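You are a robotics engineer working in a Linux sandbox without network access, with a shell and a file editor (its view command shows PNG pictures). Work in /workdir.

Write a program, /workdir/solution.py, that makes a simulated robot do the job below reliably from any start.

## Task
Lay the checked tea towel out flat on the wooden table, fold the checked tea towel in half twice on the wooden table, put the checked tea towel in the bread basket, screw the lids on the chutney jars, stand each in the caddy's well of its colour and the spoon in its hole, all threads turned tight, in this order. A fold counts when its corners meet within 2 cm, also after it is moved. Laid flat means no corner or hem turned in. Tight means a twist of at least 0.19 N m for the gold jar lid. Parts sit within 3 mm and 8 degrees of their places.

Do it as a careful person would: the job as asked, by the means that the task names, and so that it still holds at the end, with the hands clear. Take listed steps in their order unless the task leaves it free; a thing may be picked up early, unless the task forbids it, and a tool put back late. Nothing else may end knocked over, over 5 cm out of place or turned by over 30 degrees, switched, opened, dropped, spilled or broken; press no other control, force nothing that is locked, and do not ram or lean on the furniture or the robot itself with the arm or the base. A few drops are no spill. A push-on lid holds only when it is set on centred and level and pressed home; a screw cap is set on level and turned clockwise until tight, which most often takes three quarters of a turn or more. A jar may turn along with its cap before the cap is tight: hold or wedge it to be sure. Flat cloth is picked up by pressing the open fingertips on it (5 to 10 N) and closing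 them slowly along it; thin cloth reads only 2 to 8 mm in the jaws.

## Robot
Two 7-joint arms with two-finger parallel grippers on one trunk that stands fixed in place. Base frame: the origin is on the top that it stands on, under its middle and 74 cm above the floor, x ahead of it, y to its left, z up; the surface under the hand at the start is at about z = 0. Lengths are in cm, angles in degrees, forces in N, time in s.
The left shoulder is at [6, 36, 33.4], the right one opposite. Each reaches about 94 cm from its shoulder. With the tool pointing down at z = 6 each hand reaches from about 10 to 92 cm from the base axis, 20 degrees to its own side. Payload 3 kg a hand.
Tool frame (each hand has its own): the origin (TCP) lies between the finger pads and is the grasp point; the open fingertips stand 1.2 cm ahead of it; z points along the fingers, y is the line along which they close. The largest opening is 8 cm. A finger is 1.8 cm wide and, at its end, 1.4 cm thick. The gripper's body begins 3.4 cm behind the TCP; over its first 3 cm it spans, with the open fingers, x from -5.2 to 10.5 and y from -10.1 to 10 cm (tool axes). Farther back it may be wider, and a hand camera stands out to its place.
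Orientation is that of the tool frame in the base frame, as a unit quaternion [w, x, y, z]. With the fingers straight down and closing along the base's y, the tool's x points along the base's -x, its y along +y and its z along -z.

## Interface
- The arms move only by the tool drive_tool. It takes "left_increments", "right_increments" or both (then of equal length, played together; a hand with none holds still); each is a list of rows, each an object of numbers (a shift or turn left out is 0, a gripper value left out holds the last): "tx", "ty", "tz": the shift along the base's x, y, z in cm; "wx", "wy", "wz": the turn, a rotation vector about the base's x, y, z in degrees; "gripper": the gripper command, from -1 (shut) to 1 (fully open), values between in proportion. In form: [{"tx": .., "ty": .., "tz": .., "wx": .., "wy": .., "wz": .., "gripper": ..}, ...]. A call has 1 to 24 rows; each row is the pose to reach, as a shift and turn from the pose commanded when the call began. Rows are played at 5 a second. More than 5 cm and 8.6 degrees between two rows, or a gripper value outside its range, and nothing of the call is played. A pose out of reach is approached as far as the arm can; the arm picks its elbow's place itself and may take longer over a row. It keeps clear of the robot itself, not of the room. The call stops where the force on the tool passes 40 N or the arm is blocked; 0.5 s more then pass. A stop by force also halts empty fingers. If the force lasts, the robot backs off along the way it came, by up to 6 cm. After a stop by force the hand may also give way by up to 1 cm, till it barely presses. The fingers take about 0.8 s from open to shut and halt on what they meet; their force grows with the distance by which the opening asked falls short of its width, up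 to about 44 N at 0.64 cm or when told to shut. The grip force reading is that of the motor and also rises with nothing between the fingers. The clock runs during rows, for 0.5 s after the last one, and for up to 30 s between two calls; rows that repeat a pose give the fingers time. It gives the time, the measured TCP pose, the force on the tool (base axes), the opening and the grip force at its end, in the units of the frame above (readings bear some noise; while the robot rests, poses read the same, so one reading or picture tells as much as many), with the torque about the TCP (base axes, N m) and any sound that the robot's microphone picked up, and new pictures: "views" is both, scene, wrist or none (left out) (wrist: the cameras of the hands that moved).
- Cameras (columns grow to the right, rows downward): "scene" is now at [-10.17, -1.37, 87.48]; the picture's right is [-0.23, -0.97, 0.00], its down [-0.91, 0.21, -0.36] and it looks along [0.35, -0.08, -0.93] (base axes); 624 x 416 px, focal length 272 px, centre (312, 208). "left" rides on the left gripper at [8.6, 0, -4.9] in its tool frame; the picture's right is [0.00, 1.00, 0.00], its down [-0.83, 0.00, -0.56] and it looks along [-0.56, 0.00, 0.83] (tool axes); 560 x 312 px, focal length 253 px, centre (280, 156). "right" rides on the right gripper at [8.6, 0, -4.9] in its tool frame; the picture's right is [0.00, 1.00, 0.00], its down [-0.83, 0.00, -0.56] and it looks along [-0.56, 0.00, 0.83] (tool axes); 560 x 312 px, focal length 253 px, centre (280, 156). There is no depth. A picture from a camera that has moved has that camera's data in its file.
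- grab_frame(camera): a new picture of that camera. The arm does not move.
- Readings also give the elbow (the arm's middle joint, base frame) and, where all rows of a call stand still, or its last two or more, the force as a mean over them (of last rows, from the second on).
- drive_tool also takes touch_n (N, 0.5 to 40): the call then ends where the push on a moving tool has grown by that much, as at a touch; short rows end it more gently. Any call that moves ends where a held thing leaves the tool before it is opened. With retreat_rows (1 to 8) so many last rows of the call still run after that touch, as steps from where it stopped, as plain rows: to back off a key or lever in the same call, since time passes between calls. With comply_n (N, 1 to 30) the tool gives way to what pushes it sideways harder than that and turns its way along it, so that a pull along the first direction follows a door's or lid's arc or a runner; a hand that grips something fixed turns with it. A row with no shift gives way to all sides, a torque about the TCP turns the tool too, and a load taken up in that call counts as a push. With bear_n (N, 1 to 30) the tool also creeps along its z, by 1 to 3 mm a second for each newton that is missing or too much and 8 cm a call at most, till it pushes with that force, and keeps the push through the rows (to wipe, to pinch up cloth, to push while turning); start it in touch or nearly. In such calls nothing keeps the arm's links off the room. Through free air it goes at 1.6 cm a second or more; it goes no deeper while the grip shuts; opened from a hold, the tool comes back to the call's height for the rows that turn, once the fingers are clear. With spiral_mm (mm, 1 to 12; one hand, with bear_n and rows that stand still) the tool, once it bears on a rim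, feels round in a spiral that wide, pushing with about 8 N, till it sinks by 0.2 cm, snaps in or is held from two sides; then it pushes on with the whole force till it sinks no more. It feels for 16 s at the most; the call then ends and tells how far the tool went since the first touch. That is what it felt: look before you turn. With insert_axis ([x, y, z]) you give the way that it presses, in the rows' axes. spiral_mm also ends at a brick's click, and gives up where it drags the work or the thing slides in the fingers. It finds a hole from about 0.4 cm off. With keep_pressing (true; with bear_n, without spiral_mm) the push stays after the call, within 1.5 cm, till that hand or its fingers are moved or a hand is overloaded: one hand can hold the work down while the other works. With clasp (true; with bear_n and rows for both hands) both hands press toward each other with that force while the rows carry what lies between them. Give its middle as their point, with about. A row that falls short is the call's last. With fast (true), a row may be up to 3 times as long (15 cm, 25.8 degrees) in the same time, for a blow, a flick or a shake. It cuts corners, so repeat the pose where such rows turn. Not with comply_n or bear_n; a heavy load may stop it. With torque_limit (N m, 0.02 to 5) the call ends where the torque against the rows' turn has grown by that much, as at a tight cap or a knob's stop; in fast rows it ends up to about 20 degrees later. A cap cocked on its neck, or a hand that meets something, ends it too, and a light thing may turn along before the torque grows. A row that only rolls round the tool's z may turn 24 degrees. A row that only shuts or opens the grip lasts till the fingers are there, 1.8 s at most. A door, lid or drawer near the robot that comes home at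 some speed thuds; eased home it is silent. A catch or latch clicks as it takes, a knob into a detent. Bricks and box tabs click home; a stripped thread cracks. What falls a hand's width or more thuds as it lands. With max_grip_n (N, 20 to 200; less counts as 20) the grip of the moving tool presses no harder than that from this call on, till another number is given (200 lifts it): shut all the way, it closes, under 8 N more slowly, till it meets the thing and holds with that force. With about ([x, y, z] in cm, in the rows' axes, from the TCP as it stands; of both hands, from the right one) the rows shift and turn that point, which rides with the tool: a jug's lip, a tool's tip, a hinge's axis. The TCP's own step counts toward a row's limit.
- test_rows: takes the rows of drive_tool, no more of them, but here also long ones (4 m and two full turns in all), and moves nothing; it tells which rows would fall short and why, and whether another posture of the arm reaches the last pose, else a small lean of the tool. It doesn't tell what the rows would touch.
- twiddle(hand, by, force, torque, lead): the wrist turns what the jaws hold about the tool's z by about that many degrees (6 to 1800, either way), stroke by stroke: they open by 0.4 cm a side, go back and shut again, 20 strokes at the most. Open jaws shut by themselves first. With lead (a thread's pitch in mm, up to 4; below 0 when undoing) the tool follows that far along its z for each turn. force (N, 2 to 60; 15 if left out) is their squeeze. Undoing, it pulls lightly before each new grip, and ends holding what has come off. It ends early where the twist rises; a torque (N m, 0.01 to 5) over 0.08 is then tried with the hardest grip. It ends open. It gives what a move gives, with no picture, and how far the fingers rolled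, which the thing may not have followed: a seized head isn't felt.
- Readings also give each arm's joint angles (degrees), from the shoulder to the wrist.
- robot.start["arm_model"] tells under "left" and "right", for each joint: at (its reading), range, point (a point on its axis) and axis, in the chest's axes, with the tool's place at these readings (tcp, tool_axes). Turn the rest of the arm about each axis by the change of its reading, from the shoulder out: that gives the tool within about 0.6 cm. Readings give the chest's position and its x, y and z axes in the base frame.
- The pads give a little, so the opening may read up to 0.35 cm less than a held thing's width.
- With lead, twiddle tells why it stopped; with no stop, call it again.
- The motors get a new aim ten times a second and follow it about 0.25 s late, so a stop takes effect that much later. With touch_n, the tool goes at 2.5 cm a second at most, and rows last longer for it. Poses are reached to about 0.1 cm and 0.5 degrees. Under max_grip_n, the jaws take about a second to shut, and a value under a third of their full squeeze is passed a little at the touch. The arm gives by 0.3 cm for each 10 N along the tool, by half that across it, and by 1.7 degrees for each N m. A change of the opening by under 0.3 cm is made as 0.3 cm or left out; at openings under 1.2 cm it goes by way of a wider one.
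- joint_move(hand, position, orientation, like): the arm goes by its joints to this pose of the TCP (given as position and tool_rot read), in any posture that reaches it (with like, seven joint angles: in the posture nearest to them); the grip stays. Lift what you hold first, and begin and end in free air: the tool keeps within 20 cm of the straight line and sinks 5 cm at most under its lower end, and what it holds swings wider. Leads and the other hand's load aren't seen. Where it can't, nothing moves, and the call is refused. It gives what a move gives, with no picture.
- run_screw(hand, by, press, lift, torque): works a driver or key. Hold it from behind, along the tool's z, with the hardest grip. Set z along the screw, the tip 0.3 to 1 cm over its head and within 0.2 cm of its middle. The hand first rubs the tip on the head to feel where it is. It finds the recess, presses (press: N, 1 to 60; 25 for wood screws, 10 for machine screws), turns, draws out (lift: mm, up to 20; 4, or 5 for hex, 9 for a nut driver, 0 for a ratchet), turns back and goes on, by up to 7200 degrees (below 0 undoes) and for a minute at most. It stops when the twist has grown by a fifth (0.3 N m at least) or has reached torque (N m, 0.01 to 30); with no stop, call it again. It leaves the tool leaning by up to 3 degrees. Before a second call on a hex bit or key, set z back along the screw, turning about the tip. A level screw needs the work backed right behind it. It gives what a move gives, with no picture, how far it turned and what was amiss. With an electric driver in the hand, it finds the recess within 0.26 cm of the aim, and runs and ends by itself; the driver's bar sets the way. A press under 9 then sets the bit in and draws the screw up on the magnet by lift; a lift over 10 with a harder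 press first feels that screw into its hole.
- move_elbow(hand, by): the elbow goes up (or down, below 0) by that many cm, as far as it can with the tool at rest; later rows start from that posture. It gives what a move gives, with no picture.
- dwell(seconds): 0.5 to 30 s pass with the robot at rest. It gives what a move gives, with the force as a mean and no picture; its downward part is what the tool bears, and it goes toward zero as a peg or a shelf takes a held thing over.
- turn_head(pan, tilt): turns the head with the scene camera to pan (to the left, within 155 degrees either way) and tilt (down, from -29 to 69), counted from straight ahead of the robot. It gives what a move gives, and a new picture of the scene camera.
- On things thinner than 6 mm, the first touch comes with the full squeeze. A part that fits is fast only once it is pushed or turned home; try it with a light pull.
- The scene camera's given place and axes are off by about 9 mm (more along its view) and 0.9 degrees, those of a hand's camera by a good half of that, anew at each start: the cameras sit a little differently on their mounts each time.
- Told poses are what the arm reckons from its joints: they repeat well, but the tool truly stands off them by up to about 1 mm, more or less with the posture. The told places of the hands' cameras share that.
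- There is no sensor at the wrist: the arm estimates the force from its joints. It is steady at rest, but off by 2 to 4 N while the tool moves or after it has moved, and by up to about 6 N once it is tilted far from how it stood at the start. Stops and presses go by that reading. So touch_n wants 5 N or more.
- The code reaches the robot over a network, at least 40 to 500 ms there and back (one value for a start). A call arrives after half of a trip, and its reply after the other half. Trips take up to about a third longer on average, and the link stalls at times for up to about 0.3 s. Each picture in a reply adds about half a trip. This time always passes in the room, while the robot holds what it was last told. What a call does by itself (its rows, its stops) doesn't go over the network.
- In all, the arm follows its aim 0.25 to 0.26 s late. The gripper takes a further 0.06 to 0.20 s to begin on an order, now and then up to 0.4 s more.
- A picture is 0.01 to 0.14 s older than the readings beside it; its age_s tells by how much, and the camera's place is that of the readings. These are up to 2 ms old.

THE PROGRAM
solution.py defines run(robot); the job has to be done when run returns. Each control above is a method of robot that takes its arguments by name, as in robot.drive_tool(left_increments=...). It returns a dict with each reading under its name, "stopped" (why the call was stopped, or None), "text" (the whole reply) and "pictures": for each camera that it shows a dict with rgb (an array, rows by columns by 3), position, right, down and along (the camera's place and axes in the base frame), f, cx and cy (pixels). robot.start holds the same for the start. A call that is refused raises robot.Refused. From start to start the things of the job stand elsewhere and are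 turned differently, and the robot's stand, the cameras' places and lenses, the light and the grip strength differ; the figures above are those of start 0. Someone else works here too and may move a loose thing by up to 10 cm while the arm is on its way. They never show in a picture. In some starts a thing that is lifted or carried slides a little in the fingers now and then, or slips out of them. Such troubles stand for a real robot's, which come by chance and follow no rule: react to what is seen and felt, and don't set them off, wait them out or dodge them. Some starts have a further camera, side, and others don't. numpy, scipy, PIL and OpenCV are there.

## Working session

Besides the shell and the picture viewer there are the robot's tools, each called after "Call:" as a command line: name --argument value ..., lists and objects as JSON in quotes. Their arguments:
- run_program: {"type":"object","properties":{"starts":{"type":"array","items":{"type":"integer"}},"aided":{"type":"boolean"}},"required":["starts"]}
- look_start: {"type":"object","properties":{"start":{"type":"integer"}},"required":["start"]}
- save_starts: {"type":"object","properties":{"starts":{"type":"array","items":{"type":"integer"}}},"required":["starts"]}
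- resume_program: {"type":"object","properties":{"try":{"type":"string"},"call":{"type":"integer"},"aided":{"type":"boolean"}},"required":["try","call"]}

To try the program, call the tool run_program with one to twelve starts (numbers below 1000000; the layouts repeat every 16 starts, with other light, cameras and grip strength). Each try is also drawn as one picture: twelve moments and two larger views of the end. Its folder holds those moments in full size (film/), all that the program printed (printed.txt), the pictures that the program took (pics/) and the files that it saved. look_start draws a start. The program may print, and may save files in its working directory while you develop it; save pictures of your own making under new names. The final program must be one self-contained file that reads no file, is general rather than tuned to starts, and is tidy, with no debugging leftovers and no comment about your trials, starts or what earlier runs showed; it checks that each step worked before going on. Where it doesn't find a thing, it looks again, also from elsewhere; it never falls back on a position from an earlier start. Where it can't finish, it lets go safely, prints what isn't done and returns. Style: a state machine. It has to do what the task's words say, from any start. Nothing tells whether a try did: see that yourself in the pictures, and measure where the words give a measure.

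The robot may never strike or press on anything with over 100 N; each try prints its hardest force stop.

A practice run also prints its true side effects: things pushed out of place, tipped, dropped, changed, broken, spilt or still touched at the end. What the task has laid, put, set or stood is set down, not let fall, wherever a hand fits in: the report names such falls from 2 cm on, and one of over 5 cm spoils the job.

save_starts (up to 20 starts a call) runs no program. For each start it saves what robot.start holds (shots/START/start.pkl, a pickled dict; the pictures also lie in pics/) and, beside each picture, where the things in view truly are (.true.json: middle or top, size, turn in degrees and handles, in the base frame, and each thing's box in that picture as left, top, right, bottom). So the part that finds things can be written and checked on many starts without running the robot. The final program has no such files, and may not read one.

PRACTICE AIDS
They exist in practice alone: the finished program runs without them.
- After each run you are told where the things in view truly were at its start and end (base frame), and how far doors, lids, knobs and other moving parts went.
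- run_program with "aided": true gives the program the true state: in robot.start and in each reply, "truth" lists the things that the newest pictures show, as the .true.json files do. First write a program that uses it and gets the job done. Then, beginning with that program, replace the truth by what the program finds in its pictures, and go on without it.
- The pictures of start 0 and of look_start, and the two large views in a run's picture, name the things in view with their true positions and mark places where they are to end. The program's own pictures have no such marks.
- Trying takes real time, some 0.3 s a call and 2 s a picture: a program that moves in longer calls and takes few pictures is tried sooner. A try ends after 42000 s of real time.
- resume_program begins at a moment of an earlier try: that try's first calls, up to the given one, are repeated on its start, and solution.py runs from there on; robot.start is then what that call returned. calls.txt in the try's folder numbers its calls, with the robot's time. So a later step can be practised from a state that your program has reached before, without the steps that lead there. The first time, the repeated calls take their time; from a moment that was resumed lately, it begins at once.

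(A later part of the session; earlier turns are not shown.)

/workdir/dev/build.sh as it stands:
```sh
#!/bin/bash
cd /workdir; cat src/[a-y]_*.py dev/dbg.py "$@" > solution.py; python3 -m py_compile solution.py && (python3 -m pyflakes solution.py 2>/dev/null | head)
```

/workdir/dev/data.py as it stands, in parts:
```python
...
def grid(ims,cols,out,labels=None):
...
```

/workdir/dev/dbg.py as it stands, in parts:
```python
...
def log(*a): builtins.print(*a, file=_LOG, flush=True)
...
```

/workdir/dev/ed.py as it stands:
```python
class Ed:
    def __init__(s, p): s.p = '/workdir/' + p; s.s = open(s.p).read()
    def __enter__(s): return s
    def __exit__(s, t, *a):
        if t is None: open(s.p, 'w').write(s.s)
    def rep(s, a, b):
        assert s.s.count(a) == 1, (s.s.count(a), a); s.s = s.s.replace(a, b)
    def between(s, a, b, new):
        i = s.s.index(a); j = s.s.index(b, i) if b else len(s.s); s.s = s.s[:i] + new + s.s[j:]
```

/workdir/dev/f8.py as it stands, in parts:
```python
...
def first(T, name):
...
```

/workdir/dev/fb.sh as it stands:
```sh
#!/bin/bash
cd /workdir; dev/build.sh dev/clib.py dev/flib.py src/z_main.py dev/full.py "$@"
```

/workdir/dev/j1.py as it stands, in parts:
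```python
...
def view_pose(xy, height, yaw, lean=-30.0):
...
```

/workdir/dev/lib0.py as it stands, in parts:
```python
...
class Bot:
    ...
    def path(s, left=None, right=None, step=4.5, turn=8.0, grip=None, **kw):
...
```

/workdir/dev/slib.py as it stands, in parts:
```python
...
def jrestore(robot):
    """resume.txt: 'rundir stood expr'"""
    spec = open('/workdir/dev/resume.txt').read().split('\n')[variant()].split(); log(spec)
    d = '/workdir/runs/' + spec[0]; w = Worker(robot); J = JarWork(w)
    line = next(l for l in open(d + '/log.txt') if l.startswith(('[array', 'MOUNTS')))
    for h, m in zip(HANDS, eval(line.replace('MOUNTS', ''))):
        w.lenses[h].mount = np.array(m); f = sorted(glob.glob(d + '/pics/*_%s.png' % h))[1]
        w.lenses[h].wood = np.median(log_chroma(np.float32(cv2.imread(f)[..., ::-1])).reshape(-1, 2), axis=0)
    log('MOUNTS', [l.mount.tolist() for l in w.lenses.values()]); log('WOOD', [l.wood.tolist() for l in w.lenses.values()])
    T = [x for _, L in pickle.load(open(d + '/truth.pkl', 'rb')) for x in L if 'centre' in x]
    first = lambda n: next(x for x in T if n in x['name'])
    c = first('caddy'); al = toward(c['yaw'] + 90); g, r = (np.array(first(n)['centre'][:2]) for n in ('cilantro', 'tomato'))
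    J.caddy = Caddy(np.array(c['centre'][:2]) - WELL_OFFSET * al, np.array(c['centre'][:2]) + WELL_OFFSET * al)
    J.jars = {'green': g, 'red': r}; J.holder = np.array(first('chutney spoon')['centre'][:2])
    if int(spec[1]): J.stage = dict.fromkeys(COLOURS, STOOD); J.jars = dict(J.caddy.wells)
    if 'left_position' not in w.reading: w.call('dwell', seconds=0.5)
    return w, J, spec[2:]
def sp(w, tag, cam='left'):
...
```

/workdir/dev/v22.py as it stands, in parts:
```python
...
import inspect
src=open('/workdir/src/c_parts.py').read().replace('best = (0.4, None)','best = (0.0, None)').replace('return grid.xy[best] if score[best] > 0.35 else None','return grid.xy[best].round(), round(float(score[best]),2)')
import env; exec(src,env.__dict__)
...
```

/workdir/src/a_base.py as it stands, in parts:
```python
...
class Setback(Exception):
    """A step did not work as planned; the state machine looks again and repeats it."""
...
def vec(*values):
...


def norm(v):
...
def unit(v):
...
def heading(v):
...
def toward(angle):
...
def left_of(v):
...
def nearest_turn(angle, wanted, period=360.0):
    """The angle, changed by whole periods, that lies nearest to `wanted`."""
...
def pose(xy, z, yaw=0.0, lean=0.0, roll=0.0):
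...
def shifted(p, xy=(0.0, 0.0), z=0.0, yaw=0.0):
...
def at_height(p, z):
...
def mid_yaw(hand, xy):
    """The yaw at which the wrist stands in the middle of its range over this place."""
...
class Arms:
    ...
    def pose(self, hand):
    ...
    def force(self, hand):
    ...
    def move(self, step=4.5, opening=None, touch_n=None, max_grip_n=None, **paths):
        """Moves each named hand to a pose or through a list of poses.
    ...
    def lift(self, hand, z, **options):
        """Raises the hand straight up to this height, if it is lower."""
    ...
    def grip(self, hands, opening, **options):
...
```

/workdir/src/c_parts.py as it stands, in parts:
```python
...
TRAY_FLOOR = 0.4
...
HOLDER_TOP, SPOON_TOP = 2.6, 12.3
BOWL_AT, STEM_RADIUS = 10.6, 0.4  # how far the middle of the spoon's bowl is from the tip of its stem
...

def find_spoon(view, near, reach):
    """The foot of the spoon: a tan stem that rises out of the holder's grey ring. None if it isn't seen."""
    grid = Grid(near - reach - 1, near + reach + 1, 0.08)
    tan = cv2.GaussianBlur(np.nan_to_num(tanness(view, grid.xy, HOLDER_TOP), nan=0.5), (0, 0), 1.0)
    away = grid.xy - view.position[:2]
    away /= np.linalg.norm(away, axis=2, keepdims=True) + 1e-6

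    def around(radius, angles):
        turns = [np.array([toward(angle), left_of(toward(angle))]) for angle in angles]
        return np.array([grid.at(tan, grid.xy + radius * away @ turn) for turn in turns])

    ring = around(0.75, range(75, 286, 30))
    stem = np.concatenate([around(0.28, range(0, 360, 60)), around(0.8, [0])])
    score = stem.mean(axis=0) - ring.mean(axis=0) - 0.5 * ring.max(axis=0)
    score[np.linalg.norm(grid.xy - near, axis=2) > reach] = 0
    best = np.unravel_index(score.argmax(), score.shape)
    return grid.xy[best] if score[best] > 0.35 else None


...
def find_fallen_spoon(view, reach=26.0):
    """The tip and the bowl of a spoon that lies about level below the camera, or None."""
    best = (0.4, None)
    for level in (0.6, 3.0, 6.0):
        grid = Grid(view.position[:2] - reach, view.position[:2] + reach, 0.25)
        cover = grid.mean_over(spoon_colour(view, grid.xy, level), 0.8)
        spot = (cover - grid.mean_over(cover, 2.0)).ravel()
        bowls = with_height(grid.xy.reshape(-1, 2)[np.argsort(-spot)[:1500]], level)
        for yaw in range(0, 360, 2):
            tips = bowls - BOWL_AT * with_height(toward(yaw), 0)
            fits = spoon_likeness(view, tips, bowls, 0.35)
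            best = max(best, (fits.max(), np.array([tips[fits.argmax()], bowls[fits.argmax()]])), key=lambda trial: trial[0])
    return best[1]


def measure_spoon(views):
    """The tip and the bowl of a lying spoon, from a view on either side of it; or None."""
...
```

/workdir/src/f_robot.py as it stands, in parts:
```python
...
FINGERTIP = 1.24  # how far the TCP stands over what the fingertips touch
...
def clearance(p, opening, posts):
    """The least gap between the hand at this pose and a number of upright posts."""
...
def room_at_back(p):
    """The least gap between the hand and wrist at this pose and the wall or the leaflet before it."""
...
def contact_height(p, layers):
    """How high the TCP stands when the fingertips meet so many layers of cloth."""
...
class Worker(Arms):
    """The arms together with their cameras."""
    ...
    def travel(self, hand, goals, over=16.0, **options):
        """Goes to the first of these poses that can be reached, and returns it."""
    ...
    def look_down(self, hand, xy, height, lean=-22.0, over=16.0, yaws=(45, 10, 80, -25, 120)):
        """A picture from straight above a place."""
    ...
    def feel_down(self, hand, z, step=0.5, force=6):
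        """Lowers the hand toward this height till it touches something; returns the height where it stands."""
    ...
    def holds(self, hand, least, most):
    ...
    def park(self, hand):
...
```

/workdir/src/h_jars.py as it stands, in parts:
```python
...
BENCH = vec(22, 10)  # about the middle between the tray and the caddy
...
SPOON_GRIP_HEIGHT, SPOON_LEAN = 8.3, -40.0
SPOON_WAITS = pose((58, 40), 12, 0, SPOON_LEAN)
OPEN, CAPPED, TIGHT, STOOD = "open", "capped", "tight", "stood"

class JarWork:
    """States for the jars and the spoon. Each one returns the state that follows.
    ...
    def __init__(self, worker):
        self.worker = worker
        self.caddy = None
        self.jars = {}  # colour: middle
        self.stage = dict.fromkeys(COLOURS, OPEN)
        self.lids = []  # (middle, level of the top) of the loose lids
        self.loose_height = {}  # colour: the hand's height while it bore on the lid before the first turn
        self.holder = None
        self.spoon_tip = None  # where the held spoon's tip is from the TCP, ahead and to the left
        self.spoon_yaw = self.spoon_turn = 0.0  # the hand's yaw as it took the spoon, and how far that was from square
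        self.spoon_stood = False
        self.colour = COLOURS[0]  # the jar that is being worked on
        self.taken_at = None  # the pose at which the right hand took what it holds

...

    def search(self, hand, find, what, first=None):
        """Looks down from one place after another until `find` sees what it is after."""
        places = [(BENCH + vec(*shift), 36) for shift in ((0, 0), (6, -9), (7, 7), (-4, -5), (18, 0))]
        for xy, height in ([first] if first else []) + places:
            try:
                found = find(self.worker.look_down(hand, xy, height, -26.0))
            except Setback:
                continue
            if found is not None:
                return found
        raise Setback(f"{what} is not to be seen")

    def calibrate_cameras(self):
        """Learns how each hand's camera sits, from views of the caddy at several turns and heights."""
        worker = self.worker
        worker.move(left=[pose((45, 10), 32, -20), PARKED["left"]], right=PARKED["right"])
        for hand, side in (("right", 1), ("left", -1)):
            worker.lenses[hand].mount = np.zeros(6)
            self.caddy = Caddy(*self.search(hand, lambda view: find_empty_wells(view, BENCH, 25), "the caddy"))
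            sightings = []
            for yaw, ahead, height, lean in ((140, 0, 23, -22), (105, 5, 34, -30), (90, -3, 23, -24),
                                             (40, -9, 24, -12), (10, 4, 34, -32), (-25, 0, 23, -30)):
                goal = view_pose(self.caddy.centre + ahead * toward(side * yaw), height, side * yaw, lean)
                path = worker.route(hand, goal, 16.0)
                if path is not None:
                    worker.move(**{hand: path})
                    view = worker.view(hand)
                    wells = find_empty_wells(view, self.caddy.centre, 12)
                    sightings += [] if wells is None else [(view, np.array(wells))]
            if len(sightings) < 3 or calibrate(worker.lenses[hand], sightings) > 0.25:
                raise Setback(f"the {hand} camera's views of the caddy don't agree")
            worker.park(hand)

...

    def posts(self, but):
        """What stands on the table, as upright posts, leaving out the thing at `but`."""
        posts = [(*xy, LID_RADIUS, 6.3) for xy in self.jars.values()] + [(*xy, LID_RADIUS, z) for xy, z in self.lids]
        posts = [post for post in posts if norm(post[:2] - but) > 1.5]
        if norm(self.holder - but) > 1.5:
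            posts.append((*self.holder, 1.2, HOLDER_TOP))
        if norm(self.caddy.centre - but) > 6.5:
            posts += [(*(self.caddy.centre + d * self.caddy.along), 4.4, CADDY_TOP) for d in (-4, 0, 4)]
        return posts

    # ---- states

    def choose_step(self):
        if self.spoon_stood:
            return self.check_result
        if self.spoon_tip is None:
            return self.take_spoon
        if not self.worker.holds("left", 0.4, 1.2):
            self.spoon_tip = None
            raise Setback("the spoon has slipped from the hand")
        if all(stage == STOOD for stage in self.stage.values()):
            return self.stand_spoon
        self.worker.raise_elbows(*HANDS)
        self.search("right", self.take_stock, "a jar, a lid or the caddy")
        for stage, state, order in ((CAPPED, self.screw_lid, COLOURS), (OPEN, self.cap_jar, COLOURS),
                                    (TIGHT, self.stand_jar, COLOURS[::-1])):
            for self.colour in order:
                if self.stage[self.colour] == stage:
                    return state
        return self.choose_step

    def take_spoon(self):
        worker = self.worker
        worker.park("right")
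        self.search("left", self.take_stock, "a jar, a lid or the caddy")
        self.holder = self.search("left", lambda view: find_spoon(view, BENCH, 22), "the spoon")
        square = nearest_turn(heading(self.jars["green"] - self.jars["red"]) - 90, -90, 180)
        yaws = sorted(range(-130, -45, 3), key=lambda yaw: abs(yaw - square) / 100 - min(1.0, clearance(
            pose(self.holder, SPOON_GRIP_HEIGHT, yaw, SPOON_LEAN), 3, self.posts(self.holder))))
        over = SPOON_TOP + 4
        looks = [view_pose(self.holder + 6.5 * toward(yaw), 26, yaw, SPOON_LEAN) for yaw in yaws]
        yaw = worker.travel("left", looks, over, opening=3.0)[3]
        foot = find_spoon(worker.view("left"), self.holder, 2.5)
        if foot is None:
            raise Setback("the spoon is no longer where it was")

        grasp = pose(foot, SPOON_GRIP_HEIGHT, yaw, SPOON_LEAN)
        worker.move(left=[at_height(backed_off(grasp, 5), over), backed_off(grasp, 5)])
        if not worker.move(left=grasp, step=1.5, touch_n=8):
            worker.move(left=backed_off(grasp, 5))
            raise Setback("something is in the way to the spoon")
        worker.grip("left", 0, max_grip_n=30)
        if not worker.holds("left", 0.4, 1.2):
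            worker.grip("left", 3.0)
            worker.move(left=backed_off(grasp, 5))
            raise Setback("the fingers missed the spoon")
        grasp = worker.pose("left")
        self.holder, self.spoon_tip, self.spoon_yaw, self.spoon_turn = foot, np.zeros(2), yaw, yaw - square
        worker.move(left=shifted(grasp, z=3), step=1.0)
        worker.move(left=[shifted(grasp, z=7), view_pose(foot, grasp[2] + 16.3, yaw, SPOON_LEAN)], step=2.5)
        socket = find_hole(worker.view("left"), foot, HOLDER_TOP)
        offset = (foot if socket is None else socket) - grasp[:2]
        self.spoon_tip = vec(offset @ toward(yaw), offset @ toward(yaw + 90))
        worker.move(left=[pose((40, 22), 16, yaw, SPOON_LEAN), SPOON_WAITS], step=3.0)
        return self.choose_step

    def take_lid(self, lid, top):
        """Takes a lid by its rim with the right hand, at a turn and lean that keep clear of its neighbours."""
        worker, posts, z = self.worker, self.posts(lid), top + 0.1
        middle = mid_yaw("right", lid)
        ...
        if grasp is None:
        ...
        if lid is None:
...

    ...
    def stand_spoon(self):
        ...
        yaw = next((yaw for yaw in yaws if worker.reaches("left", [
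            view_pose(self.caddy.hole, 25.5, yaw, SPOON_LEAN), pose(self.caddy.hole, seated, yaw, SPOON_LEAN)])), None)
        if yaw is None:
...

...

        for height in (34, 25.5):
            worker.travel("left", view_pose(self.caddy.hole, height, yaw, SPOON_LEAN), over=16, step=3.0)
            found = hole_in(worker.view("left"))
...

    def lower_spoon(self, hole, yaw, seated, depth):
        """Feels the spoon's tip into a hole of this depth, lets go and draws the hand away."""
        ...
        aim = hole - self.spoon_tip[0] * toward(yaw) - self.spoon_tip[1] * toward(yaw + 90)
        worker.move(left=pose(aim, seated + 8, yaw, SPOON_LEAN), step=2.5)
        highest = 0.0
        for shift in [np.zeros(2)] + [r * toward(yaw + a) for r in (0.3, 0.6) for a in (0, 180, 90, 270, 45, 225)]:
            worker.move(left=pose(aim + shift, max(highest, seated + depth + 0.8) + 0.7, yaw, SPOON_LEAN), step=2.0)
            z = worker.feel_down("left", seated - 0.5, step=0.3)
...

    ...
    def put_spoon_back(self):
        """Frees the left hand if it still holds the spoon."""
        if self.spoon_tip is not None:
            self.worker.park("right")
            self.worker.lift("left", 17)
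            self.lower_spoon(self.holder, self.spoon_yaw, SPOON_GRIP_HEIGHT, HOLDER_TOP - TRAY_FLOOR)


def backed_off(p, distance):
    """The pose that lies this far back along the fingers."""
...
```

```bash
cd /workdir; cat > /tmp/e.py <<'EOF'
import sys; sys.path.insert(0,'/workdir/dev')
from ed import Ed
with Ed('src/c_parts.py') as e:
    e.rep('best = (0.4, None)','best = (0.55, None)')
    e.rep('[:1500]','[:800]')
    e.rep('if score[best] > 0.35 else','if score[best] > 0.47 else')
with Ed('src/h_jars.py') as e:
    e.rep('''SPOON_WAITS = pose((58, 40), 12, 0, SPOON_LEAN)
''','''SPOON_WAITS = pose((57, 37), 10, 0, SPOON_LEAN)
''')
    e.rep('''        self.spoon_yaw = self.spoon_turn = 0.0  # the hand's yaw as it took the spoon, and how far that was from square
''','''        self.spoon_grasp = None  # the pose at which the left hand took the spoon
        self.spoon_turn = 0.0  # how far that was turned from square to its bowl
        self.spoon_lean = SPOON_LEAN  # the hand's lean that holds the spoon upright
''')
    e.rep('''    def search(self, hand, find, what, first=None):''','''    def search(self, hand, find, what, *first):''')
    e.rep('''in ([first] if first else []) + places:''','''in (*first, *places):''')
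    e.rep('''        if self.spoon_tip is None:
            return self.take_spoon
        if not self.worker.holds("left", 0.4, 1.2):
            self.spoon_tip = None
            raise Setback("the spoon has slipped from the hand")
''','''        if not self.holds_spoon():
            return self.take_spoon if self.spoon_grasp is None else self.pick_up_spoon
''')
    e.rep('''    # ---- states
''','''    def holds_spoon(self):
        return self.spoon_tip is not None and self.worker.holds("left", 0.4, 1.2)

    # ---- states
''')
    e.rep('''        worker.grip("left", 0, max_grip_n=30)
        if not worker.holds("left", 0.4, 1.2):
            worker.grip("left", 3.0)
            worker.move(left=backed_off(grasp, 5))
            raise Setback("the fingers missed the spoon")
        grasp = worker.pose("left")
        self.holder, self.spoon_tip, self.spoon_yaw, self.spoon_turn = foot, np.zeros(2), yaw, yaw - square
''','''        grasp = self.close_on_spoon()
        self.holder, self.spoon_tip, self.spoon_turn, self.spoon_lean = foot, np.zeros(2), yaw - square, SPOON_LEAN
''')
    e.rep('''    def take_lid(self, lid, top):''','''    def close_on_spoon(self):
        worker = self.worker
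        worker.grip("left", 0, max_grip_n=30)
        if not worker.holds("left", 0.4, 1.2):
            self.let_go_of_spoon()
            raise Setback("the fingers missed the spoon")
        self.spoon_grasp = worker.pose("left")
        return self.spoon_grasp

    def let_go_of_spoon(self):
        self.spoon_tip = None
        self.worker.grip("left", 3.0)
        away = backed_off(self.worker.pose("left"), 4.5)
        self.worker.move(left=[away, at_height(away, SPOON_TOP + 4)], step=2.0)

    def pick_up_spoon(self):
        """Takes the fallen spoon aslant, so that the wrist can turn it upright. Without room for that, it is moved first."""
        worker, self.spoon_tip = self.worker, None
        worker.park("right")
        worker.move(left=at_height(worker.pose("left"), 20), opening=3.0)
        try:
            tip, bowl = self.search("left", find_fallen_spoon, "the spoon", (vec(55, 32), 36), (vec(40, 22), 34))
        except Setback:
            return self.check_result if set(self.stage.values()) == {STOOD} else self.take_spoon
        middle, across = (tip + bowl)[:2] / 2, left_of(unit(bowl - tip))
        ends = measure_spoon([worker.look_down("left", middle + side * across, 24, over=12) for side in (-4.5, 4.5)])
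        if ends is None:
            raise Setback("the spoon is no longer where it was")

        def grasp_at(along, turn, lean):
            point = ends[0] + along * axis
            p = pose(point, 0, nearest_turn(heading(axis) + turn, mid_yaw("left", point)), lean)
            return at_height(p, max(point[2] - STEM_RADIUS - 0.3, 0) + contact_height(p, 0))

        axis, posts, stem = unit(ends[1] - ends[0]), self.posts(), SPOON_GRIP_HEIGHT - TRAY_FLOOR
        slope = math.degrees(math.asin(axis[2])) if ends[:, 2].max() > 0.9 else 0.0
        grasps = [grasp_at(stem, 0, slope - 45)]
        grasps += [grasp_at(along, turn, lean) for lean in (0, -20, 20) for along in (6.5, 4, 8.3, 1.5) for turn in (0, 180)]
        above = [shifted(p, z=1.5) for p in grasps if min(clearance(p, 2.4, posts), room_at_back(p)) > 0]
        if not above:
            raise Setback("there is no room for the hand at the spoon")
        reached = worker.travel("left", above, over=12, opening=2.4, step=3.0)
        worker.feel_down("left", reached[2] - 1.7, step=0.25)
        worker.move(left=shifted(worker.pose("left"), z=0.12))
        grasp = self.close_on_spoon()
        worker.move(left=shifted(grasp, z=7), step=1.5)
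        if reached[4] != grasps[0][4]:
            worker.travel("left", pose((48, 28), grasp[2] + 1.5, -30, grasp[4]), over=grasp[2] + 7, step=3.0)
            worker.feel_down("left", FINGERTIP, step=0.3)
            self.let_go_of_spoon()
            return self.pick_up_spoon
        self.spoon_tip = vec(grasp[2] - (ends[0] + stem * axis)[2], 0)
        self.spoon_turn, self.spoon_lean = 0.0, grasp[4] + 90 - slope
        worker.travel("left", SPOON_WAITS, over=grasp[2] + 7, step=3.0)
        return self.choose_step

    def take_lid(self, lid, top):''')
    e.rep('''    def posts(self, but):''','''    def posts(self, but=vec(np.inf, 0)):''')
    e.rep('''pose(self.caddy.hole, seated, yaw, SPOON_LEAN)])), None)''','''pose(self.caddy.hole, seated, yaw, self.spoon_lean)])), None)''')
    e.rep('''            worker.travel("left", view_pose(self.caddy.hole, height, yaw, SPOON_LEAN), over=16, step=3.0)''',
          '''            beside = self.caddy.hole + 2.0 * toward(yaw + 90) * (self.spoon_lean > 0)  # where the spoon would hide it
            worker.travel("left", view_pose(beside, height, yaw, SPOON_LEAN), over=16, step=3.0)''')
    e.rep('''pose(aim, seated + 8, yaw, SPOON_LEAN), step=2.5)''','''pose(aim, seated + 8, yaw, self.spoon_lean), step=2.5)''')
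    e.rep('''+ 0.7, yaw, SPOON_LEAN), step=2.0)''','''+ 0.7, yaw, self.spoon_lean), step=2.0)''')
    e.rep('''        worker.grip("left", 3.0)
        self.spoon_tip = None
        away = backed_off(worker.pose("left"), 4.5)
        worker.move(left=[away, at_height(away, SPOON_TOP + 4)], step=2.0)

    def check_result''','''        self.let_go_of_spoon()

    def check_result''')
    e.rep('''        if self.spoon_tip is not None:
            self.worker.park("right")
            self.worker.lift("left", 17)
            self.lower_spoon(self.holder, self.spoon_yaw, SPOON_GRIP_HEIGHT, HOLDER_TOP - TRAY_FLOOR)
''','''        worker = self.worker
        if not worker.holds("left", 0.4, 1.2) or self.spoon_grasp is None:
            return
        worker.park("right")
        worker.travel("left", shifted(self.spoon_grasp, z=4), over=17, step=3.0)
        if self.spoon_grasp[2] > SPOON_GRIP_HEIGHT - 0.5:
            self.lower_spoon(self.holder, self.spoon_grasp[3], SPOON_GRIP_HEIGHT, HOLDER_TOP - TRAY_FLOOR)
        else:
            worker.feel_down("left", FINGERTIP, step=0.3)
            self.let_go_of_spoon()
''')
EOF
python3 /tmp/e.py
cat >> dev/slib.py <<'EOF'
def spoonhooks(w):
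    _fd, _ms, _cs = Worker.feel_down, measure_spoon, JarWork.close_on_spoon
    def fd(self, hand, z, **k):
        r = _fd(self, hand, z, **k)
        if hand == 'left': F = self.force(hand); sp(self, 'felt %.2f F %s' % (z, F))
        return r
    Worker.feel_down = fd
    def ms(v):
        r = _ms(v); log('   measured', r is not None and (r.ravel(), r[0] + 5.95 * unit(r[1] - r[0]), heading(r[1] - r[0]))); return r
    globals()['measure_spoon'] = ms
    def cs(J):
        try: return _cs(J)
        finally: sp(w, 'closed')
    JarWork.close_on_spoon = cs
EOF
echo "181_start39 1 spoonhooks(w); jgo(J,9); log(J.caddy.hole, J.spoon_lean)
181_start44 0 spoonhooks(w); jgo(J,4)" > dev/resume.txt; echo 0 > dev/variant.txt; dev/build.sh dev/slib.py
```

```text
(no output)
```

Call:
resume_program --try "181_start39" --call 251 --aided true

```text
start 39: the program ran to its end; ended at 367 s after 51 calls; force stops 0; side effects: none; picture: runs/184_start39/film.png
truly, at the start (base frame, cm): checked tea towel middle [22.6, -24.2, 1.8], its own corners [[19.6, -16.6, 0.1], [14.1, -22.2, 2.0], [29.0, -35.4, 0.3], [36.9, -20.6, 0.1]], 31% lying open; wooden table top [36.9, -26.2, 0.0], turned -90.0 degrees; wooden caddy middle [18.1, 4.0, 1.2], turned -104.0 degrees; cilantro chutney jar middle [30.9, 20.2, 3.0], turned -84.0 degrees; tomato chutney jar middle [23.2, 19.4, 3.0], turned -84.0 degrees; chutney spoon middle [19.6, 15.8, 6.3], turned -84.0 degrees; gold jar lid middle [15.4, 18.5, 1.1], turned -84.0 degrees; gold jar lid middle [7.7, 17.6, 1.1], turned -84.0 degrees; leaflet middle [64.2, -19.4, 13.3], turned -94.0 degrees; bread basket middle [18.5, -58.3, 2.0], turned -86.0 degrees
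truly, at the end (base frame, cm): checked tea towel middle [22.6, -24.2, 1.8], its own corners [[19.6, -16.6, 0.1], [14.1, -22.2, 2.0], [29.0, -35.4, 0.3], [36.9, -20.6, 0.1]], 31% lying open; wooden table top [36.9, -26.2, 0.0], turned -90.0 degrees; wooden caddy middle [18.1, 4.1, 1.2], turned -104.0 degrees; cilantro chutney jar middle [14.5, 5.0, 3.2], turned 54.0 degrees; tomato chutney jar middle [21.7, 3.3, 3.2], turned 52.0 degrees; chutney spoon middle [20.2, 12.9, 1.1], turned 60.0 degrees; gold jar lid middle [14.5, 5.0, 5.5], turned 4.0 degrees; gold jar lid middle [21.7, 3.3, 5.5], turned 35.0 degrees; narrow dish middle [19.4, 19.1, 1.3], turned -83.0 degrees; bread basket middle [18.5, -58.3, 2.0], turned -86.0 degrees; leaflet middle [64.2, -19.4, 13.3], turned -94.0 degrees
```

```bash
cd /workdir; tail -n +5 runs/184*/log.txt | cut -c1-210
```

```text
choose_step 333.3 call 0
    [[38.1, 20.0, 13.7], -79.0, 1, [7.7, 19.6]] tcp [ 38.    20.05  17.02 -89.9  -40.1   -0.05] w 0.7 call 1
take_spoon 333.3 call 1
SETBACK the spoon is no longer where it was
    [[20.2, 12.9, 1.1], 60.0, 83, [-0.7, 2.9]] tcp [ 20.89  -8.12  16.79 -69.98 -40.26  -0.21] w 3.01 call 14
choose_step 343.5 call 14
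    [[20.2, 12.9, 1.1], 60.0, 83, [-0.7, 2.9]] tcp [ 20.89  -8.12  16.79 -69.98 -40.26  -0.21] w 3.01 call 15
take_spoon 343.5 call 15
SETBACK the spoon is no longer where it was
    [[20.2, 12.9, 1.1], 60.0, 83, [-0.7, 2.9]] tcp [ 21.1   -7.85  16.72 -70.11 -40.06  -0.12] w 3.01 call 25
choose_step 350.6 call 25
    [[20.2, 12.9, 1.1], 60.0, 83, [-0.7, 2.9]] tcp [ 21.1   -7.85  16.72 -70.11 -40.06  -0.12] w 3.01 call 26
take_spoon 350.6 call 26
SETBACK the spoon is no longer where it was
    [[20.2, 12.9, 1.1], 60.0, 83, [-0.7, 2.9]] tcp [ 20.98  -8.13  16.62 -70.52 -40.48  -0.11] w 3.01 call 36
choose_step 357.6 call 36
    [[20.2, 12.9, 1.1], 60.0, 83, [-0.7, 2.9]] tcp [ 20.98  -8.13  16.62 -70.52 -40.48  -0.11] w 3.01 call 37
take_spoon 357.6 call 37
SETBACK the spoon is no longer where it was
    [[20.2, 12.9, 1.1], 60.0, 83, [-0.7, 2.9]] tcp [ 21.08  -8.06  16.76 -69.81 -40.46  -0.12] w 3.01 call 50
choose_step 366.9 call 50
    [[20.2, 12.9, 1.1], 60.0, 83, [-0.7, 2.9]] tcp [ 21.08  -8.06  16.76 -69.81 -40.46  -0.12] w 3.01 call 51
[17.34  1.32] -40.0
end call 51
```

```bash
cd /workdir; cat > /tmp/e.py <<'EOF'
import sys; sys.path.insert(0,'/workdir/dev')
from ed import Ed
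with Ed('src/c_parts.py') as e:
    e.rep('def find_spoon(view, near, reach):','def find_spoon(view, near, reach, caddy):')
    e.rep('''    score[np.linalg.norm(grid.xy - near, axis=2) > reach] = 0
''','''    score[(np.linalg.norm(grid.xy - near, axis=2) > reach) | (np.linalg.norm(grid.xy - caddy.centre, axis=2) < 7)] = 0
''')
with Ed('src/h_jars.py') as e:
    e.rep('find_spoon(view, BENCH, 22)','find_spoon(view, BENCH, 22, self.caddy)')
    e.rep('self.holder, 2.5)','self.holder, 2.5, self.caddy)')
with Ed('dev/slib.py') as e:
    e.rep("    if int(spec[1]):","    J.spoon_grasp = pose(J.holder, 8.3, -90, -40)\n    if int(spec[1]):")
EOF
python3 /tmp/e.py; sed -n 262,270p runs/184_start39/calls.txt; echo 0 > dev/variant.txt; dev/build.sh dev/slib.py
```

```text
262 341.1 s test_rows
263 343.5 s drive_tool
264 343.6 s grab_frame
265 343.7 s grab_frame
266 343.9 s grab_frame
267 344.1 s test_rows
268 346.2 s drive_tool
269 346.3 s grab_frame
270 346.7 s test_rows
```

Call:
resume_program --try "184_start39" --call 266 --aided true

```text
start 39: the program ran to its end; ended at 478 s after 125 calls; force stops 0; side effects: none; picture: runs/185_start39/film.png
truly, at the start (base frame, cm): checked tea towel middle [22.6, -24.2, 1.8], its own corners [[19.6, -16.6, 0.1], [14.1, -22.2, 2.0], [29.0, -35.4, 0.3], [36.9, -20.6, 0.1]], 31% lying open; wooden table top [36.9, -26.2, 0.0], turned -90.0 degrees; wooden caddy middle [18.1, 4.0, 1.2], turned -104.0 degrees; cilantro chutney jar middle [30.9, 20.2, 3.0], turned -84.0 degrees; tomato chutney jar middle [23.2, 19.4, 3.0], turned -84.0 degrees; chutney spoon middle [19.6, 15.8, 6.3], turned -84.0 degrees; gold jar lid middle [15.4, 18.5, 1.1], turned -84.0 degrees; gold jar lid middle [7.7, 17.6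, 1.1], turned -84.0 degrees; leaflet middle [64.2, -19.4, 13.3], turned -94.0 degrees; bread basket middle [18.5, -58.3, 2.0], turned -86.0 degrees
truly, at the end (base frame, cm): checked tea towel middle [22.6, -24.2, 1.8], its own corners [[19.6, -16.6, 0.1], [14.1, -22.2, 2.0], [29.0, -35.4, 0.3], [36.9, -20.6, 0.1]], 31% lying open; wooden table top [36.9, -26.2, 0.0], turned -90.0 degrees; wooden caddy middle [18.1, 4.1, 1.2], turned -104.0 degrees; cilantro chutney jar middle [14.5, 5.0, 3.2], turned 54.0 degrees; tomato chutney jar middle [21.7, 3.3, 3.2], turned 52.0 degrees; chutney spoon middle [17.4, 1.3, 6.5], turned 178.0 degrees; gold jar lid middle [14.5, 5.0, 5.5], turned 4.0 degrees; gold jar lid middle [21.7, 3.3, 5.5], turned 35.0 degrees; narrow dish middle [19.4, 19.1, 1.3], turned -83.0 degrees; bread basket middle [18.5, -58.3, 2.0], turned -86.0 degrees
```

Call:
resume_program --try "181_start44" --call 65 --aided true

```text
start 44: the program ran to its end; ended at 124 s after 44 calls; force stops 0; side effects: none; picture: runs/186_start44/film.png
truly, at the start (base frame, cm): checked tea towel middle [22.6, -24.2, 1.8], its own corners [[19.6, -16.6, 0.1], [14.1, -22.2, 2.0], [29.0, -35.4, 0.3], [36.9, -20.6, 0.1]], 31% lying open; wooden table top [36.9, -26.2, 0.0], turned -90.0 degrees; wooden caddy middle [22.7, 3.1, 1.2], turned -76.0 degrees; cilantro chutney jar middle [31.1, 17.5, 3.0], turned -90.0 degrees; tomato chutney jar middle [23.3, 17.5, 3.0], turned -90.0 degrees; chutney spoon middle [19.4, 14.3, 6.3], turned -90.0 degrees; gold jar lid middle [15.5, 17.5, 1.1], turned -90.0 degrees; gold jar lid middle [7.7, 17.5, 1.1], turned -90.0 degrees; bread basket middle [22.8, -56.3, 2.0], turned -83.0 degrees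; leaflet middle [65.8, -21.2, 13.3], turned -92.0 degrees
truly, at the end (base frame, cm): checked tea towel middle [22.6, -24.2, 1.8], its own corners [[19.6, -16.6, 0.1], [14.1, -22.2, 2.0], [29.0, -35.4, 0.3], [36.9, -20.6, 0.1]], 31% lying open; wooden table top [36.9, -26.2, 0.0], turned -90.0 degrees; wooden caddy middle [22.7, 3.1, 1.2], turned -76.0 degrees; cilantro chutney jar middle [31.1, 17.5, 3.0], turned -90.0 degrees; tomato chutney jar middle [23.3, 17.5, 3.0], turned -90.0 degrees; chutney spoon middle [57.9, 40.1, 5.9], turned 14.0 degrees; gold jar lid middle [15.5, 17.5, 1.1], turned -90.0 degrees; gold jar lid middle [7.7, 17.5, 1.1], turned -90.0 degrees; narrow dish middle [19.4, 17.5, 1.3], turned -90.0 degrees; bread basket middle [22.8, -56.3, 2.0], turned -83.0 degrees
```

```bash
cd /workdir; tail -n +5 runs/18[56]*/log.txt | cut -c1-210
```

```text
==> runs/185_start39/log.txt <==
choose_step 343.9 call 0
    [[17.8, 12.2, 1.0], -169.0, 84, [-0.7, 2.8]] tcp [ 20.89  -8.11  16.74 -69.8  -40.19  -0.24] w 3.01 call 1
pick_up_spoon 343.9 call 1
   measured (array([14.15, 16.51,  2.35, 20.48,  9.03,  0.87]), array([17.95, 12.02,  1.46]), -49.76271772090702)
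    noreach l [ 24.  11.  16. -45. -22.  -0.] -> [ 15.  15.   4. -50.   0.   0.] [36, -12, 16, 157, 7, 56, 2] row 2, 3 (row 2: joint 2, 4 at its end (1 is at the shoulder); short by 2.3 cm and 5.0 degrees; anot
    noreach l [ 24.  11.  16. -45. -22.  -0.] -> [ 15.  15.   4. -50.   0.   0.] [36, -12, 16, 157, 7, 56, 2] row 4, 5, 6 (row 4: joint 2, 4 at its end (1 is at the shoulder); short by 5.1 cm and 3.0 degrees; a
   felt 2.74 F [-0.9 -1.   2. ] [[17.8, 12.2, 1.0], -169.0, 84, [-0.7, 2.8]] tcp [ 15.08  15.29   2.74 -49.93 -19.99  -0.16] w 2.4 call 34
   closed [[17.8, 12.2, 1.1], 111.0, 84, [-0.7, 2.8]] tcp [ 15.09  15.32   2.86 -49.93 -19.99  -0.16] w 0.45 call 37
   felt 1.24 F [ 1.1 -2.   1.1] [[51.7, 25.9, 0.8], 102.0, 87, [-0.7, 2.2]] tcp [ 48.05  27.95   2.39 -29.88 -20.23  -0.15] w 0.45 call 42
    [[51.3, 25.4, 0.4], 60.0, 90, [0.0, 0.8]] tcp [ 49.3   27.22  16.27 -29.99 -20.12  -0.14] w 3.06 call 45
pick_up_spoon 386.0 call 45
   measured (array([56.41, 22.37,  1.03, 47.25, 27.67,  0.99]), array([51.26, 25.35,  1.01]), 149.98062042606858)
   felt 1.65 F [-1.1 -0.8  2.9] [[51.3, 25.4, 0.4], 60.0, 90, [0.0, 0.8]] tcp [  49.56   26.38    1.69 -209.77  -45.32   -0.26] w 2.45 call 60
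   closed [[51.3, 25.4, 0.4], 60.0, 90, [0.0, 0.9]] tcp [  49.55   26.34    1.8  -209.72  -45.46    0.12] w 0.61 call 63
SETBACK the left hand cannot reach [57.0, 37.0, 10.0, 0.0, -40.0, 0.0]
    [[51.3, 25.3, 7.4], 60.0, 90, [6.9, 7.9]] tcp [  49.55   26.31    8.81 -209.66  -45.43   -0.24] w 0.61 call 69
choose_step 419.0 call 69
    [[51.3, 25.3, 7.4], 60.0, 90, [6.9, 7.9]] tcp [  49.55   26.31    8.81 -209.66  -45.43   -0.24] w 0.61 call 70
stand_spoon 419.0 call 70
   felt 8.00 F [-0.2 -3.6  1.7] [[17.3, 0.5, 8.3], 176.0, 0, [2.4, 14.3]] tcp [  17.64    1.94   10.34 -105.25   44.7    -0.14] w 0.64 call 83
   felt 8.00 F [ 0.3 -2.7  0.3] [[17.2, 0.3, 8.3], 177.0, 0, [2.4, 14.3]] tcp [  17.6     1.64   10.31 -104.74   45.08    0.31] w 0.64 call 87
   felt 8.00 F [-0.4 -1.7 -0.4] [[17.4, 0.8, 8.3], 177.0, 2, [2.4, 14.3]] tcp [  17.75    2.14   10.28 -104.7    44.61   -0.29] w 0.64 call 91
   felt 8.00 F [ 0.7 -0.7  2.3] [[17.6, 0.6, 8.4], 177.0, 2, [2.4, 14.3]] tcp [  18.      1.95   10.3  -105.08   44.62   -0.14] w 0.64 call 95
   felt 8.00 F [-0.1 -3.1  0.9] [[17.0, 0.6, 8.4], 178.0, 2, [2.4, 14.3]] tcp [  17.37    2.01   10.28 -104.74   45.08    0.31] w 0.64 call 99
   felt 8.00 F [ 0.  -2.2  0.4] [[17.4, 0.3, 8.4], 178.0, 3, [2.4, 14.3]] tcp [  17.84    1.63   10.27 -104.64   44.59   -0.15] w 0.64 call 103
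   felt 8.00 F [ 1.2 -1.5  1.7] [[17.2, 0.9, 8.3], 178.0, 3, [2.4, 14.3]] tcp [  17.6     2.2    10.26 -105.25   45.07    0.35] w 0.64 call 107
   felt 8.00 F [ 2.1 -1.8  0.4] [[17.1, 0.0, 8.3], 178.0, 4, [2.4, 14.3]] tcp [  17.53    1.28   10.25 -104.72   44.62   -0.11] w 0.66 call 111
   felt 8.00 F [ 0.  -2.7 -0.2] [[17.4, 1.2, 6.6], 178.0, 2, [0.6, 12.5]] tcp [  17.82    2.5     8.44 -105.13   44.71   -0.02] w 0.64 call 115
    [[17.4, 1.3, 6.5], 178.0, 0, [0.6, 12.5]] tcp [  18.6     5.65   16.34 -105.13   44.71   -0.02] w 3.04 call 118
check_result 471.6 call 118
    [[17.4, 1.3, 6.5], 178.0, 0, [0.6, 12.5]] tcp [ 21.28  -5.04  20.26 -44.96 -22.45  -0.05] w 3.04 call 125
[17.45  1.31] 44.7842296705131
end call 125

==> runs/186_start44/log.txt <==
choose_step 72.3 call 0
    [[58.0, 40.1, 10.1], 14.0, 0, [4.2, 16.1]] tcp [ 58.02  40.03  12.01  -0.07 -40.13  -0.15] w 0.77 call 1
pick_up_spoon 72.3 call 1
    [[57.9, 40.1, 5.9], 14.0, 0, [0.0, 11.9]] tcp [ 44.05   6.09  27.78 -45.14 -26.24  -0.14] w 2.97 call 24
take_spoon 107.0 call 24
SETBACK the spoon is no longer where it was
    [] tcp [ 23.24   6.19  16.75 -87.96 -39.94   0.31] w 2.97 call 43
choose_step 123.8 call 43
    [] tcp [ 23.24   6.19  16.75 -87.96 -39.94   0.31] w 2.97 call 44
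end call 44
```

```bash
cd /workdir; cat > /tmp/e.py <<'EOF'
import sys; sys.path.insert(0,'/workdir/dev')
from ed import Ed
with Ed('src/h_jars.py') as e:
    e.rep('pose((57, 37), 10, 0, SPOON_LEAN)','pose((55, 37), 11, 35, SPOON_LEAN)')
    s=open('src/h_jars.py').read(); a=s.index('    def pick_up_spoon'); b=s.index('    def take_lid')
    e.rep(s[a:b],'''    def pick_up_spoon(self):
        """Takes the fallen spoon aslant, so that the wrist can turn it upright. Without room for that, it is moved first."""
        worker, self.spoon_tip = self.worker, None
        worker.park("right")
        worker.move(left=at_height(worker.pose("left"), 20), opening=3.0)
        try:
            tip, bowl = self.search("left", find_fallen_spoon, "the spoon", (vec(55, 32), 36), (vec(40, 22), 34))
        except Setback:
            return self.check_result if set(self.stage.values()) == {STOOD} else self.take_spoon
        middle, across = (tip + bowl)[:2] / 2, left_of(unit(bowl - tip))
        ends = measure_spoon([worker.look_down("left", middle + side * across, 24, over=12) for side in (-4.5, 4.5)])
        if ends is None:
            raise Setback("the spoon is no longer where it was")
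        above = worker.travel("left", [shifted(p, z=1.5) for p in self.spoon_grasps(*ends)], over=12, opening=2.4, step=3.0)
        worker.feel_down("left", above[2] - 2.6, step=0.25)
        worker.move(left=shifted(worker.pose("left"), z=0.12))
        grasp = self.close_on_spoon()
        worker.move(left=shifted(grasp, z=7), step=1.5)
        if grasp[4] > SPOON_LEAN:
            worker.travel("left", pose((48, 28), grasp[2] + 1.5, -30, grasp[4]), over=grasp[2] + 7, step=3.0)
            worker.feel_down("left", FINGERTIP, step=0.3)
            self.let_go_of_spoon()
            return self.pick_up_spoon
        self.spoon_tip = vec(contact_height(grasp, 0) - STEM_RADIUS + 0.15, 0)
        self.spoon_turn, self.spoon_lean = 0.0, grasp[4] + 90
        worker.travel("left", SPOON_WAITS, over=grasp[2] + 7, step=3.0)
        return self.choose_step

    def spoon_grasps(self, tip, bowl):
        """The grasps of a lying spoon that leave room for the hand, with its tip on the camera's side; the best first."""
        axis, grasps = unit(bowl - tip), []
        aslant = [(SPOON_LEAN - 5, SPOON_GRIP_HEIGHT - TRAY_FLOOR, 0)] if abs(axis[2]) < 0.05 else []
        for lean, along, turn in aslant + list(itertools.product((0, -20, 20), (6.5, 4, 8.3, 1.5), (0, 180))):
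            point = tip + along * axis
            p = pose(point, 0, nearest_turn(heading(axis) + turn, mid_yaw("left", point)), lean)
            grasps.append(at_height(p, point[2] - STEM_RADIUS + contact_height(p, 0)))
        grasps = [p for p in grasps if min(clearance(p, 2.4, self.posts()), room_at_back(p)) > 0.2]
        if not grasps:
            raise Setback("there is no room for the hand at the spoon")
        return grasps

''')
    e.rep('''            worker.travel("left", pose((48, 28), grasp[2] + 1.5, -30, grasp[4]), over=grasp[2] + 7, step=3.0)''',
          '''            yaw = nearest_turn(grasp[3] - heading(bowl - tip) - 120, -45)
            worker.travel("left", pose((50, 30), grasp[2] + 1.5, yaw, grasp[4]), over=grasp[2] + 7, step=3.0)''')
    e.rep(' that leave room for the hand, with its tip on the camera\'s side; the best first.',' that leave room for the hand, the best first.')
EOF
python3 /tmp/e.py; echo "181_start39 1 spoonhooks(w); jgo(J,9); log(J.caddy.hole, J.spoon_lean)
181_start44 0 spoonhooks(w); jgo(J,20)" > dev/resume.txt; echo 0 > dev/variant.txt; dev/build.sh dev/slib.py
```

```text
(no output)
```

Call:
resume_program --try "184_start39" --call 266 --aided true

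```text
start 39: the program ran to its end; ended at 444 s after 86 calls; force stops 0; side effects: none; picture: runs/187_start39/film.png
truly, at the start (base frame, cm): checked tea towel middle [22.6, -24.2, 1.8], its own corners [[19.6, -16.6, 0.1], [14.1, -22.2, 2.0], [29.0, -35.4, 0.3], [36.9, -20.6, 0.1]], 31% lying open; wooden table top [36.9, -26.2, 0.0], turned -90.0 degrees; wooden caddy middle [18.1, 4.0, 1.2], turned -104.0 degrees; cilantro chutney jar middle [30.9, 20.2, 3.0], turned -84.0 degrees; tomato chutney jar middle [23.2, 19.4, 3.0], turned -84.0 degrees; chutney spoon middle [19.6, 15.8, 6.3], turned -84.0 degrees; gold jar lid middle [15.4, 18.5, 1.1], turned -84.0 degrees; gold jar lid middle [7.7, 17.6, 1.1], turned -84.0 degrees; leaflet middle [64.2, -19.4, 13.3], turned -94.0 degrees; bread basket middle [18.5, -58.3, 2.0], turned -86.0 degrees
truly, at the end (base frame, cm): checked tea towel middle [22.6, -24.2, 1.8], its own corners [[19.6, -16.6, 0.1], [14.1, -22.2, 2.0], [29.0, -35.4, 0.3], [36.9, -20.6, 0.1]], 31% lying open; wooden table top [36.9, -26.2, 0.0], turned -90.0 degrees; wooden caddy middle [18.1, 3.8, 1.2], turned -105.0 degrees; cilantro chutney jar middle [14.5, 4.9, 3.2], turned 53.0 degrees; tomato chutney jar middle [21.7, 2.8, 3.2], turned 51.0 degrees; chutney spoon middle [17.3, 1.1, 6.5], turned 151.0 degrees; gold jar lid middle [14.5, 4.9, 5.5], turned 3.0 degrees; gold jar lid middle [21.7, 2.8, 5.5], turned 34.0 degrees; narrow dish middle [19.4, 19.1, 1.3], turned -83.0 degrees; bread basket middle [18.5, -58.3, 2.0], turned -86.0 degrees
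```

Call:
resume_program --try "182_start44" --call 69 --aided true

```text
start 44: the program ran to its end; ended at 413 s after 270 calls; force stops 0; side effects: none; picture: runs/188_start44/film.png
truly, at the start (base frame, cm): checked tea towel middle [22.6, -24.2, 1.8], its own corners [[19.6, -16.6, 0.1], [14.1, -22.2, 2.0], [29.0, -35.4, 0.3], [36.9, -20.6, 0.1]], 31% lying open; wooden table top [36.9, -26.2, 0.0], turned -90.0 degrees; wooden caddy middle [22.7, 3.1, 1.2], turned -76.0 degrees; cilantro chutney jar middle [31.1, 17.5, 3.0], turned -90.0 degrees; tomato chutney jar middle [23.3, 17.5, 3.0], turned -90.0 degrees; chutney spoon middle [19.4, 14.3, 6.3], turned -90.0 degrees; gold jar lid middle [15.5, 17.5, 1.1], turned -90.0 degrees; gold jar lid middle [7.7, 17.5, 1.1], turned -90.0 degrees; bread basket middle [22.8, -56.3, 2.0], turned -83.0 degrees; leaflet middle [65.8, -21.2, 13.3], turned -92.0 degrees
truly, at the end (base frame, cm): checked tea towel middle [22.6, -24.2, 1.8], its own corners [[19.6, -16.6, 0.1], [14.1, -22.2, 2.0], [29.0, -35.4, 0.3], [36.9, -20.6, 0.1]], 31% lying open; wooden table top [36.9, -26.2, 0.0], turned -90.0 degrees; wooden caddy middle [22.7, 3.1, 1.2], turned -76.0 degrees; cilantro chutney jar middle [31.1, 17.5, 3.0], turned -90.0 degrees; tomato chutney jar middle [23.3, 17.5, 3.0], turned -90.0 degrees; chutney spoon middle [58.0, 40.1, 5.9], turned 14.0 degrees; gold jar lid middle [15.5, 17.5, 1.1], turned -90.0 degrees; gold jar lid middle [7.7, 17.5, 1.1], turned -90.0 degrees; bread basket middle [22.8, -56.3, 2.0], turned -83.0 degrees; narrow dish middle [19.4, 17.5, 1.3], turned -90.0 degrees; leaflet middle [65.8, -21.2, 13.3], turned -92.0 degrees
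```

```bash
cd /workdir; tail -n +5 runs/18[78]*/log.txt | grep -v '^    \[\|noreach r\|^choose' | cut -c1-190
```

```text
==> runs/187_start39/log.txt <==
pick_up_spoon 343.9 call 1
   measured (array([14.2 , 16.49,  2.32, 20.56,  8.8 ,  0.89]), array([17.95, 11.95,  1.48]), -50.38813075010285)
    noreach l [ 25.  11.  16. -45. -22.  -0.] -> [ 15.  15.   4. -50.   0.   0.] [36, -11, 16, 157, 7, 56, 2] row 2, 3 (row 2: joint 4 at its end (1 is at the shoulder); short by 2.4 cm and 
    noreach l [ 25.  11.  16. -45. -22.  -0.] -> [ 15.  15.   4. -50.   0.   0.] [36, -11, 16, 157, 7, 56, 2] row 4, 5, 6 (row 4: joint 2, 4 at its end (1 is at the shoulder); short by 4.9 c
   felt 2.12 F [-1.3 -0.7  5.1] [[17.8, 12.2, 1.0], -169.0, 84, [-0.7, 2.8]] tcp [ 15.17  15.22   2.35 -50.42 -19.99   0.27] w 2.4 call 30
   closed [[17.9, 12.1, 1.2], 124.0, 86, [-0.2, 2.6]] tcp [ 15.18  15.22   2.45 -50.44 -20.04   0.37] w 0.48 call 33
   felt 1.24 F [ 0.6 -1.1  0.8] [[47.7, 26.4, 0.8], 44.0, 87, [-0.6, 2.2]] tcp [  50.01   29.95    2.07 -124.64  -19.9    -0.23] w 0.48 call 38
pick_up_spoon 386.8 call 41
   measured (array([43.82, 21.89,  1.03, 49.37, 30.81,  1.07]), array([46.97, 26.94,  1.06]), 58.110501667673724)
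   felt 1.12 F [ 1.5 -3.6  0.5] [[47.0, 26.9, 0.4], -32.0, 90, [0.0, 0.8]] tcp [ 48.1   28.55   1.5   58.15 -45.16   0.09] w 2.37 call 55
   closed [[47.1, 26.9, 0.4], -32.0, 90, [0.0, 0.8]] tcp [ 48.1   28.57   1.61  58.15 -45.16   0.09] w 0.66 call 58
stand_spoon 415.8 call 63
   felt 8.00 F [ 0.7 -2.3  0. ] [[17.3, 0.9, 6.6], 151.0, 2, [0.6, 12.5]] tcp [  17.62    2.13    8.54 -105.24   44.77    0.13] w 0.66 call 76
check_result 436.7 call 79
[17.25  1.09] 44.839051079122214
end call 86

==> runs/188_start44/log.txt <==
pick_up_spoon 76.3 call 1
take_spoon 111.5 call 24
   closed [[58.0, 40.1, 5.9], 14.0, 0, [0.0, 11.9]] tcp [ 19.12  11.39  16.32 -97.11 -39.67   0.11] w 3.0 call 39
SETBACK the fingers missed the spoon
pick_up_spoon 131.0 call 41
take_spoon 166.3 call 64
SETBACK the spoon is no longer where it was
pick_up_spoon 183.7 call 84
take_spoon 216.9 call 107
SETBACK the spoon is no longer where it was
pick_up_spoon 233.1 call 127
take_spoon 267.7 call 150
SETBACK the spoon is not to be seen
pick_up_spoon 284.1 call 170
take_spoon 317.1 call 193
SETBACK the spoon is no longer where it was
pick_up_spoon 333.6 call 213
take_spoon 366.9 call 236
SETBACK the spoon is no longer where it was
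pick_up_spoon 376.7 call 247
end call 270
```

```bash
cd /workdir
cp -r src old/src_188; dev/fb.sh
```

```text
(no output)
```

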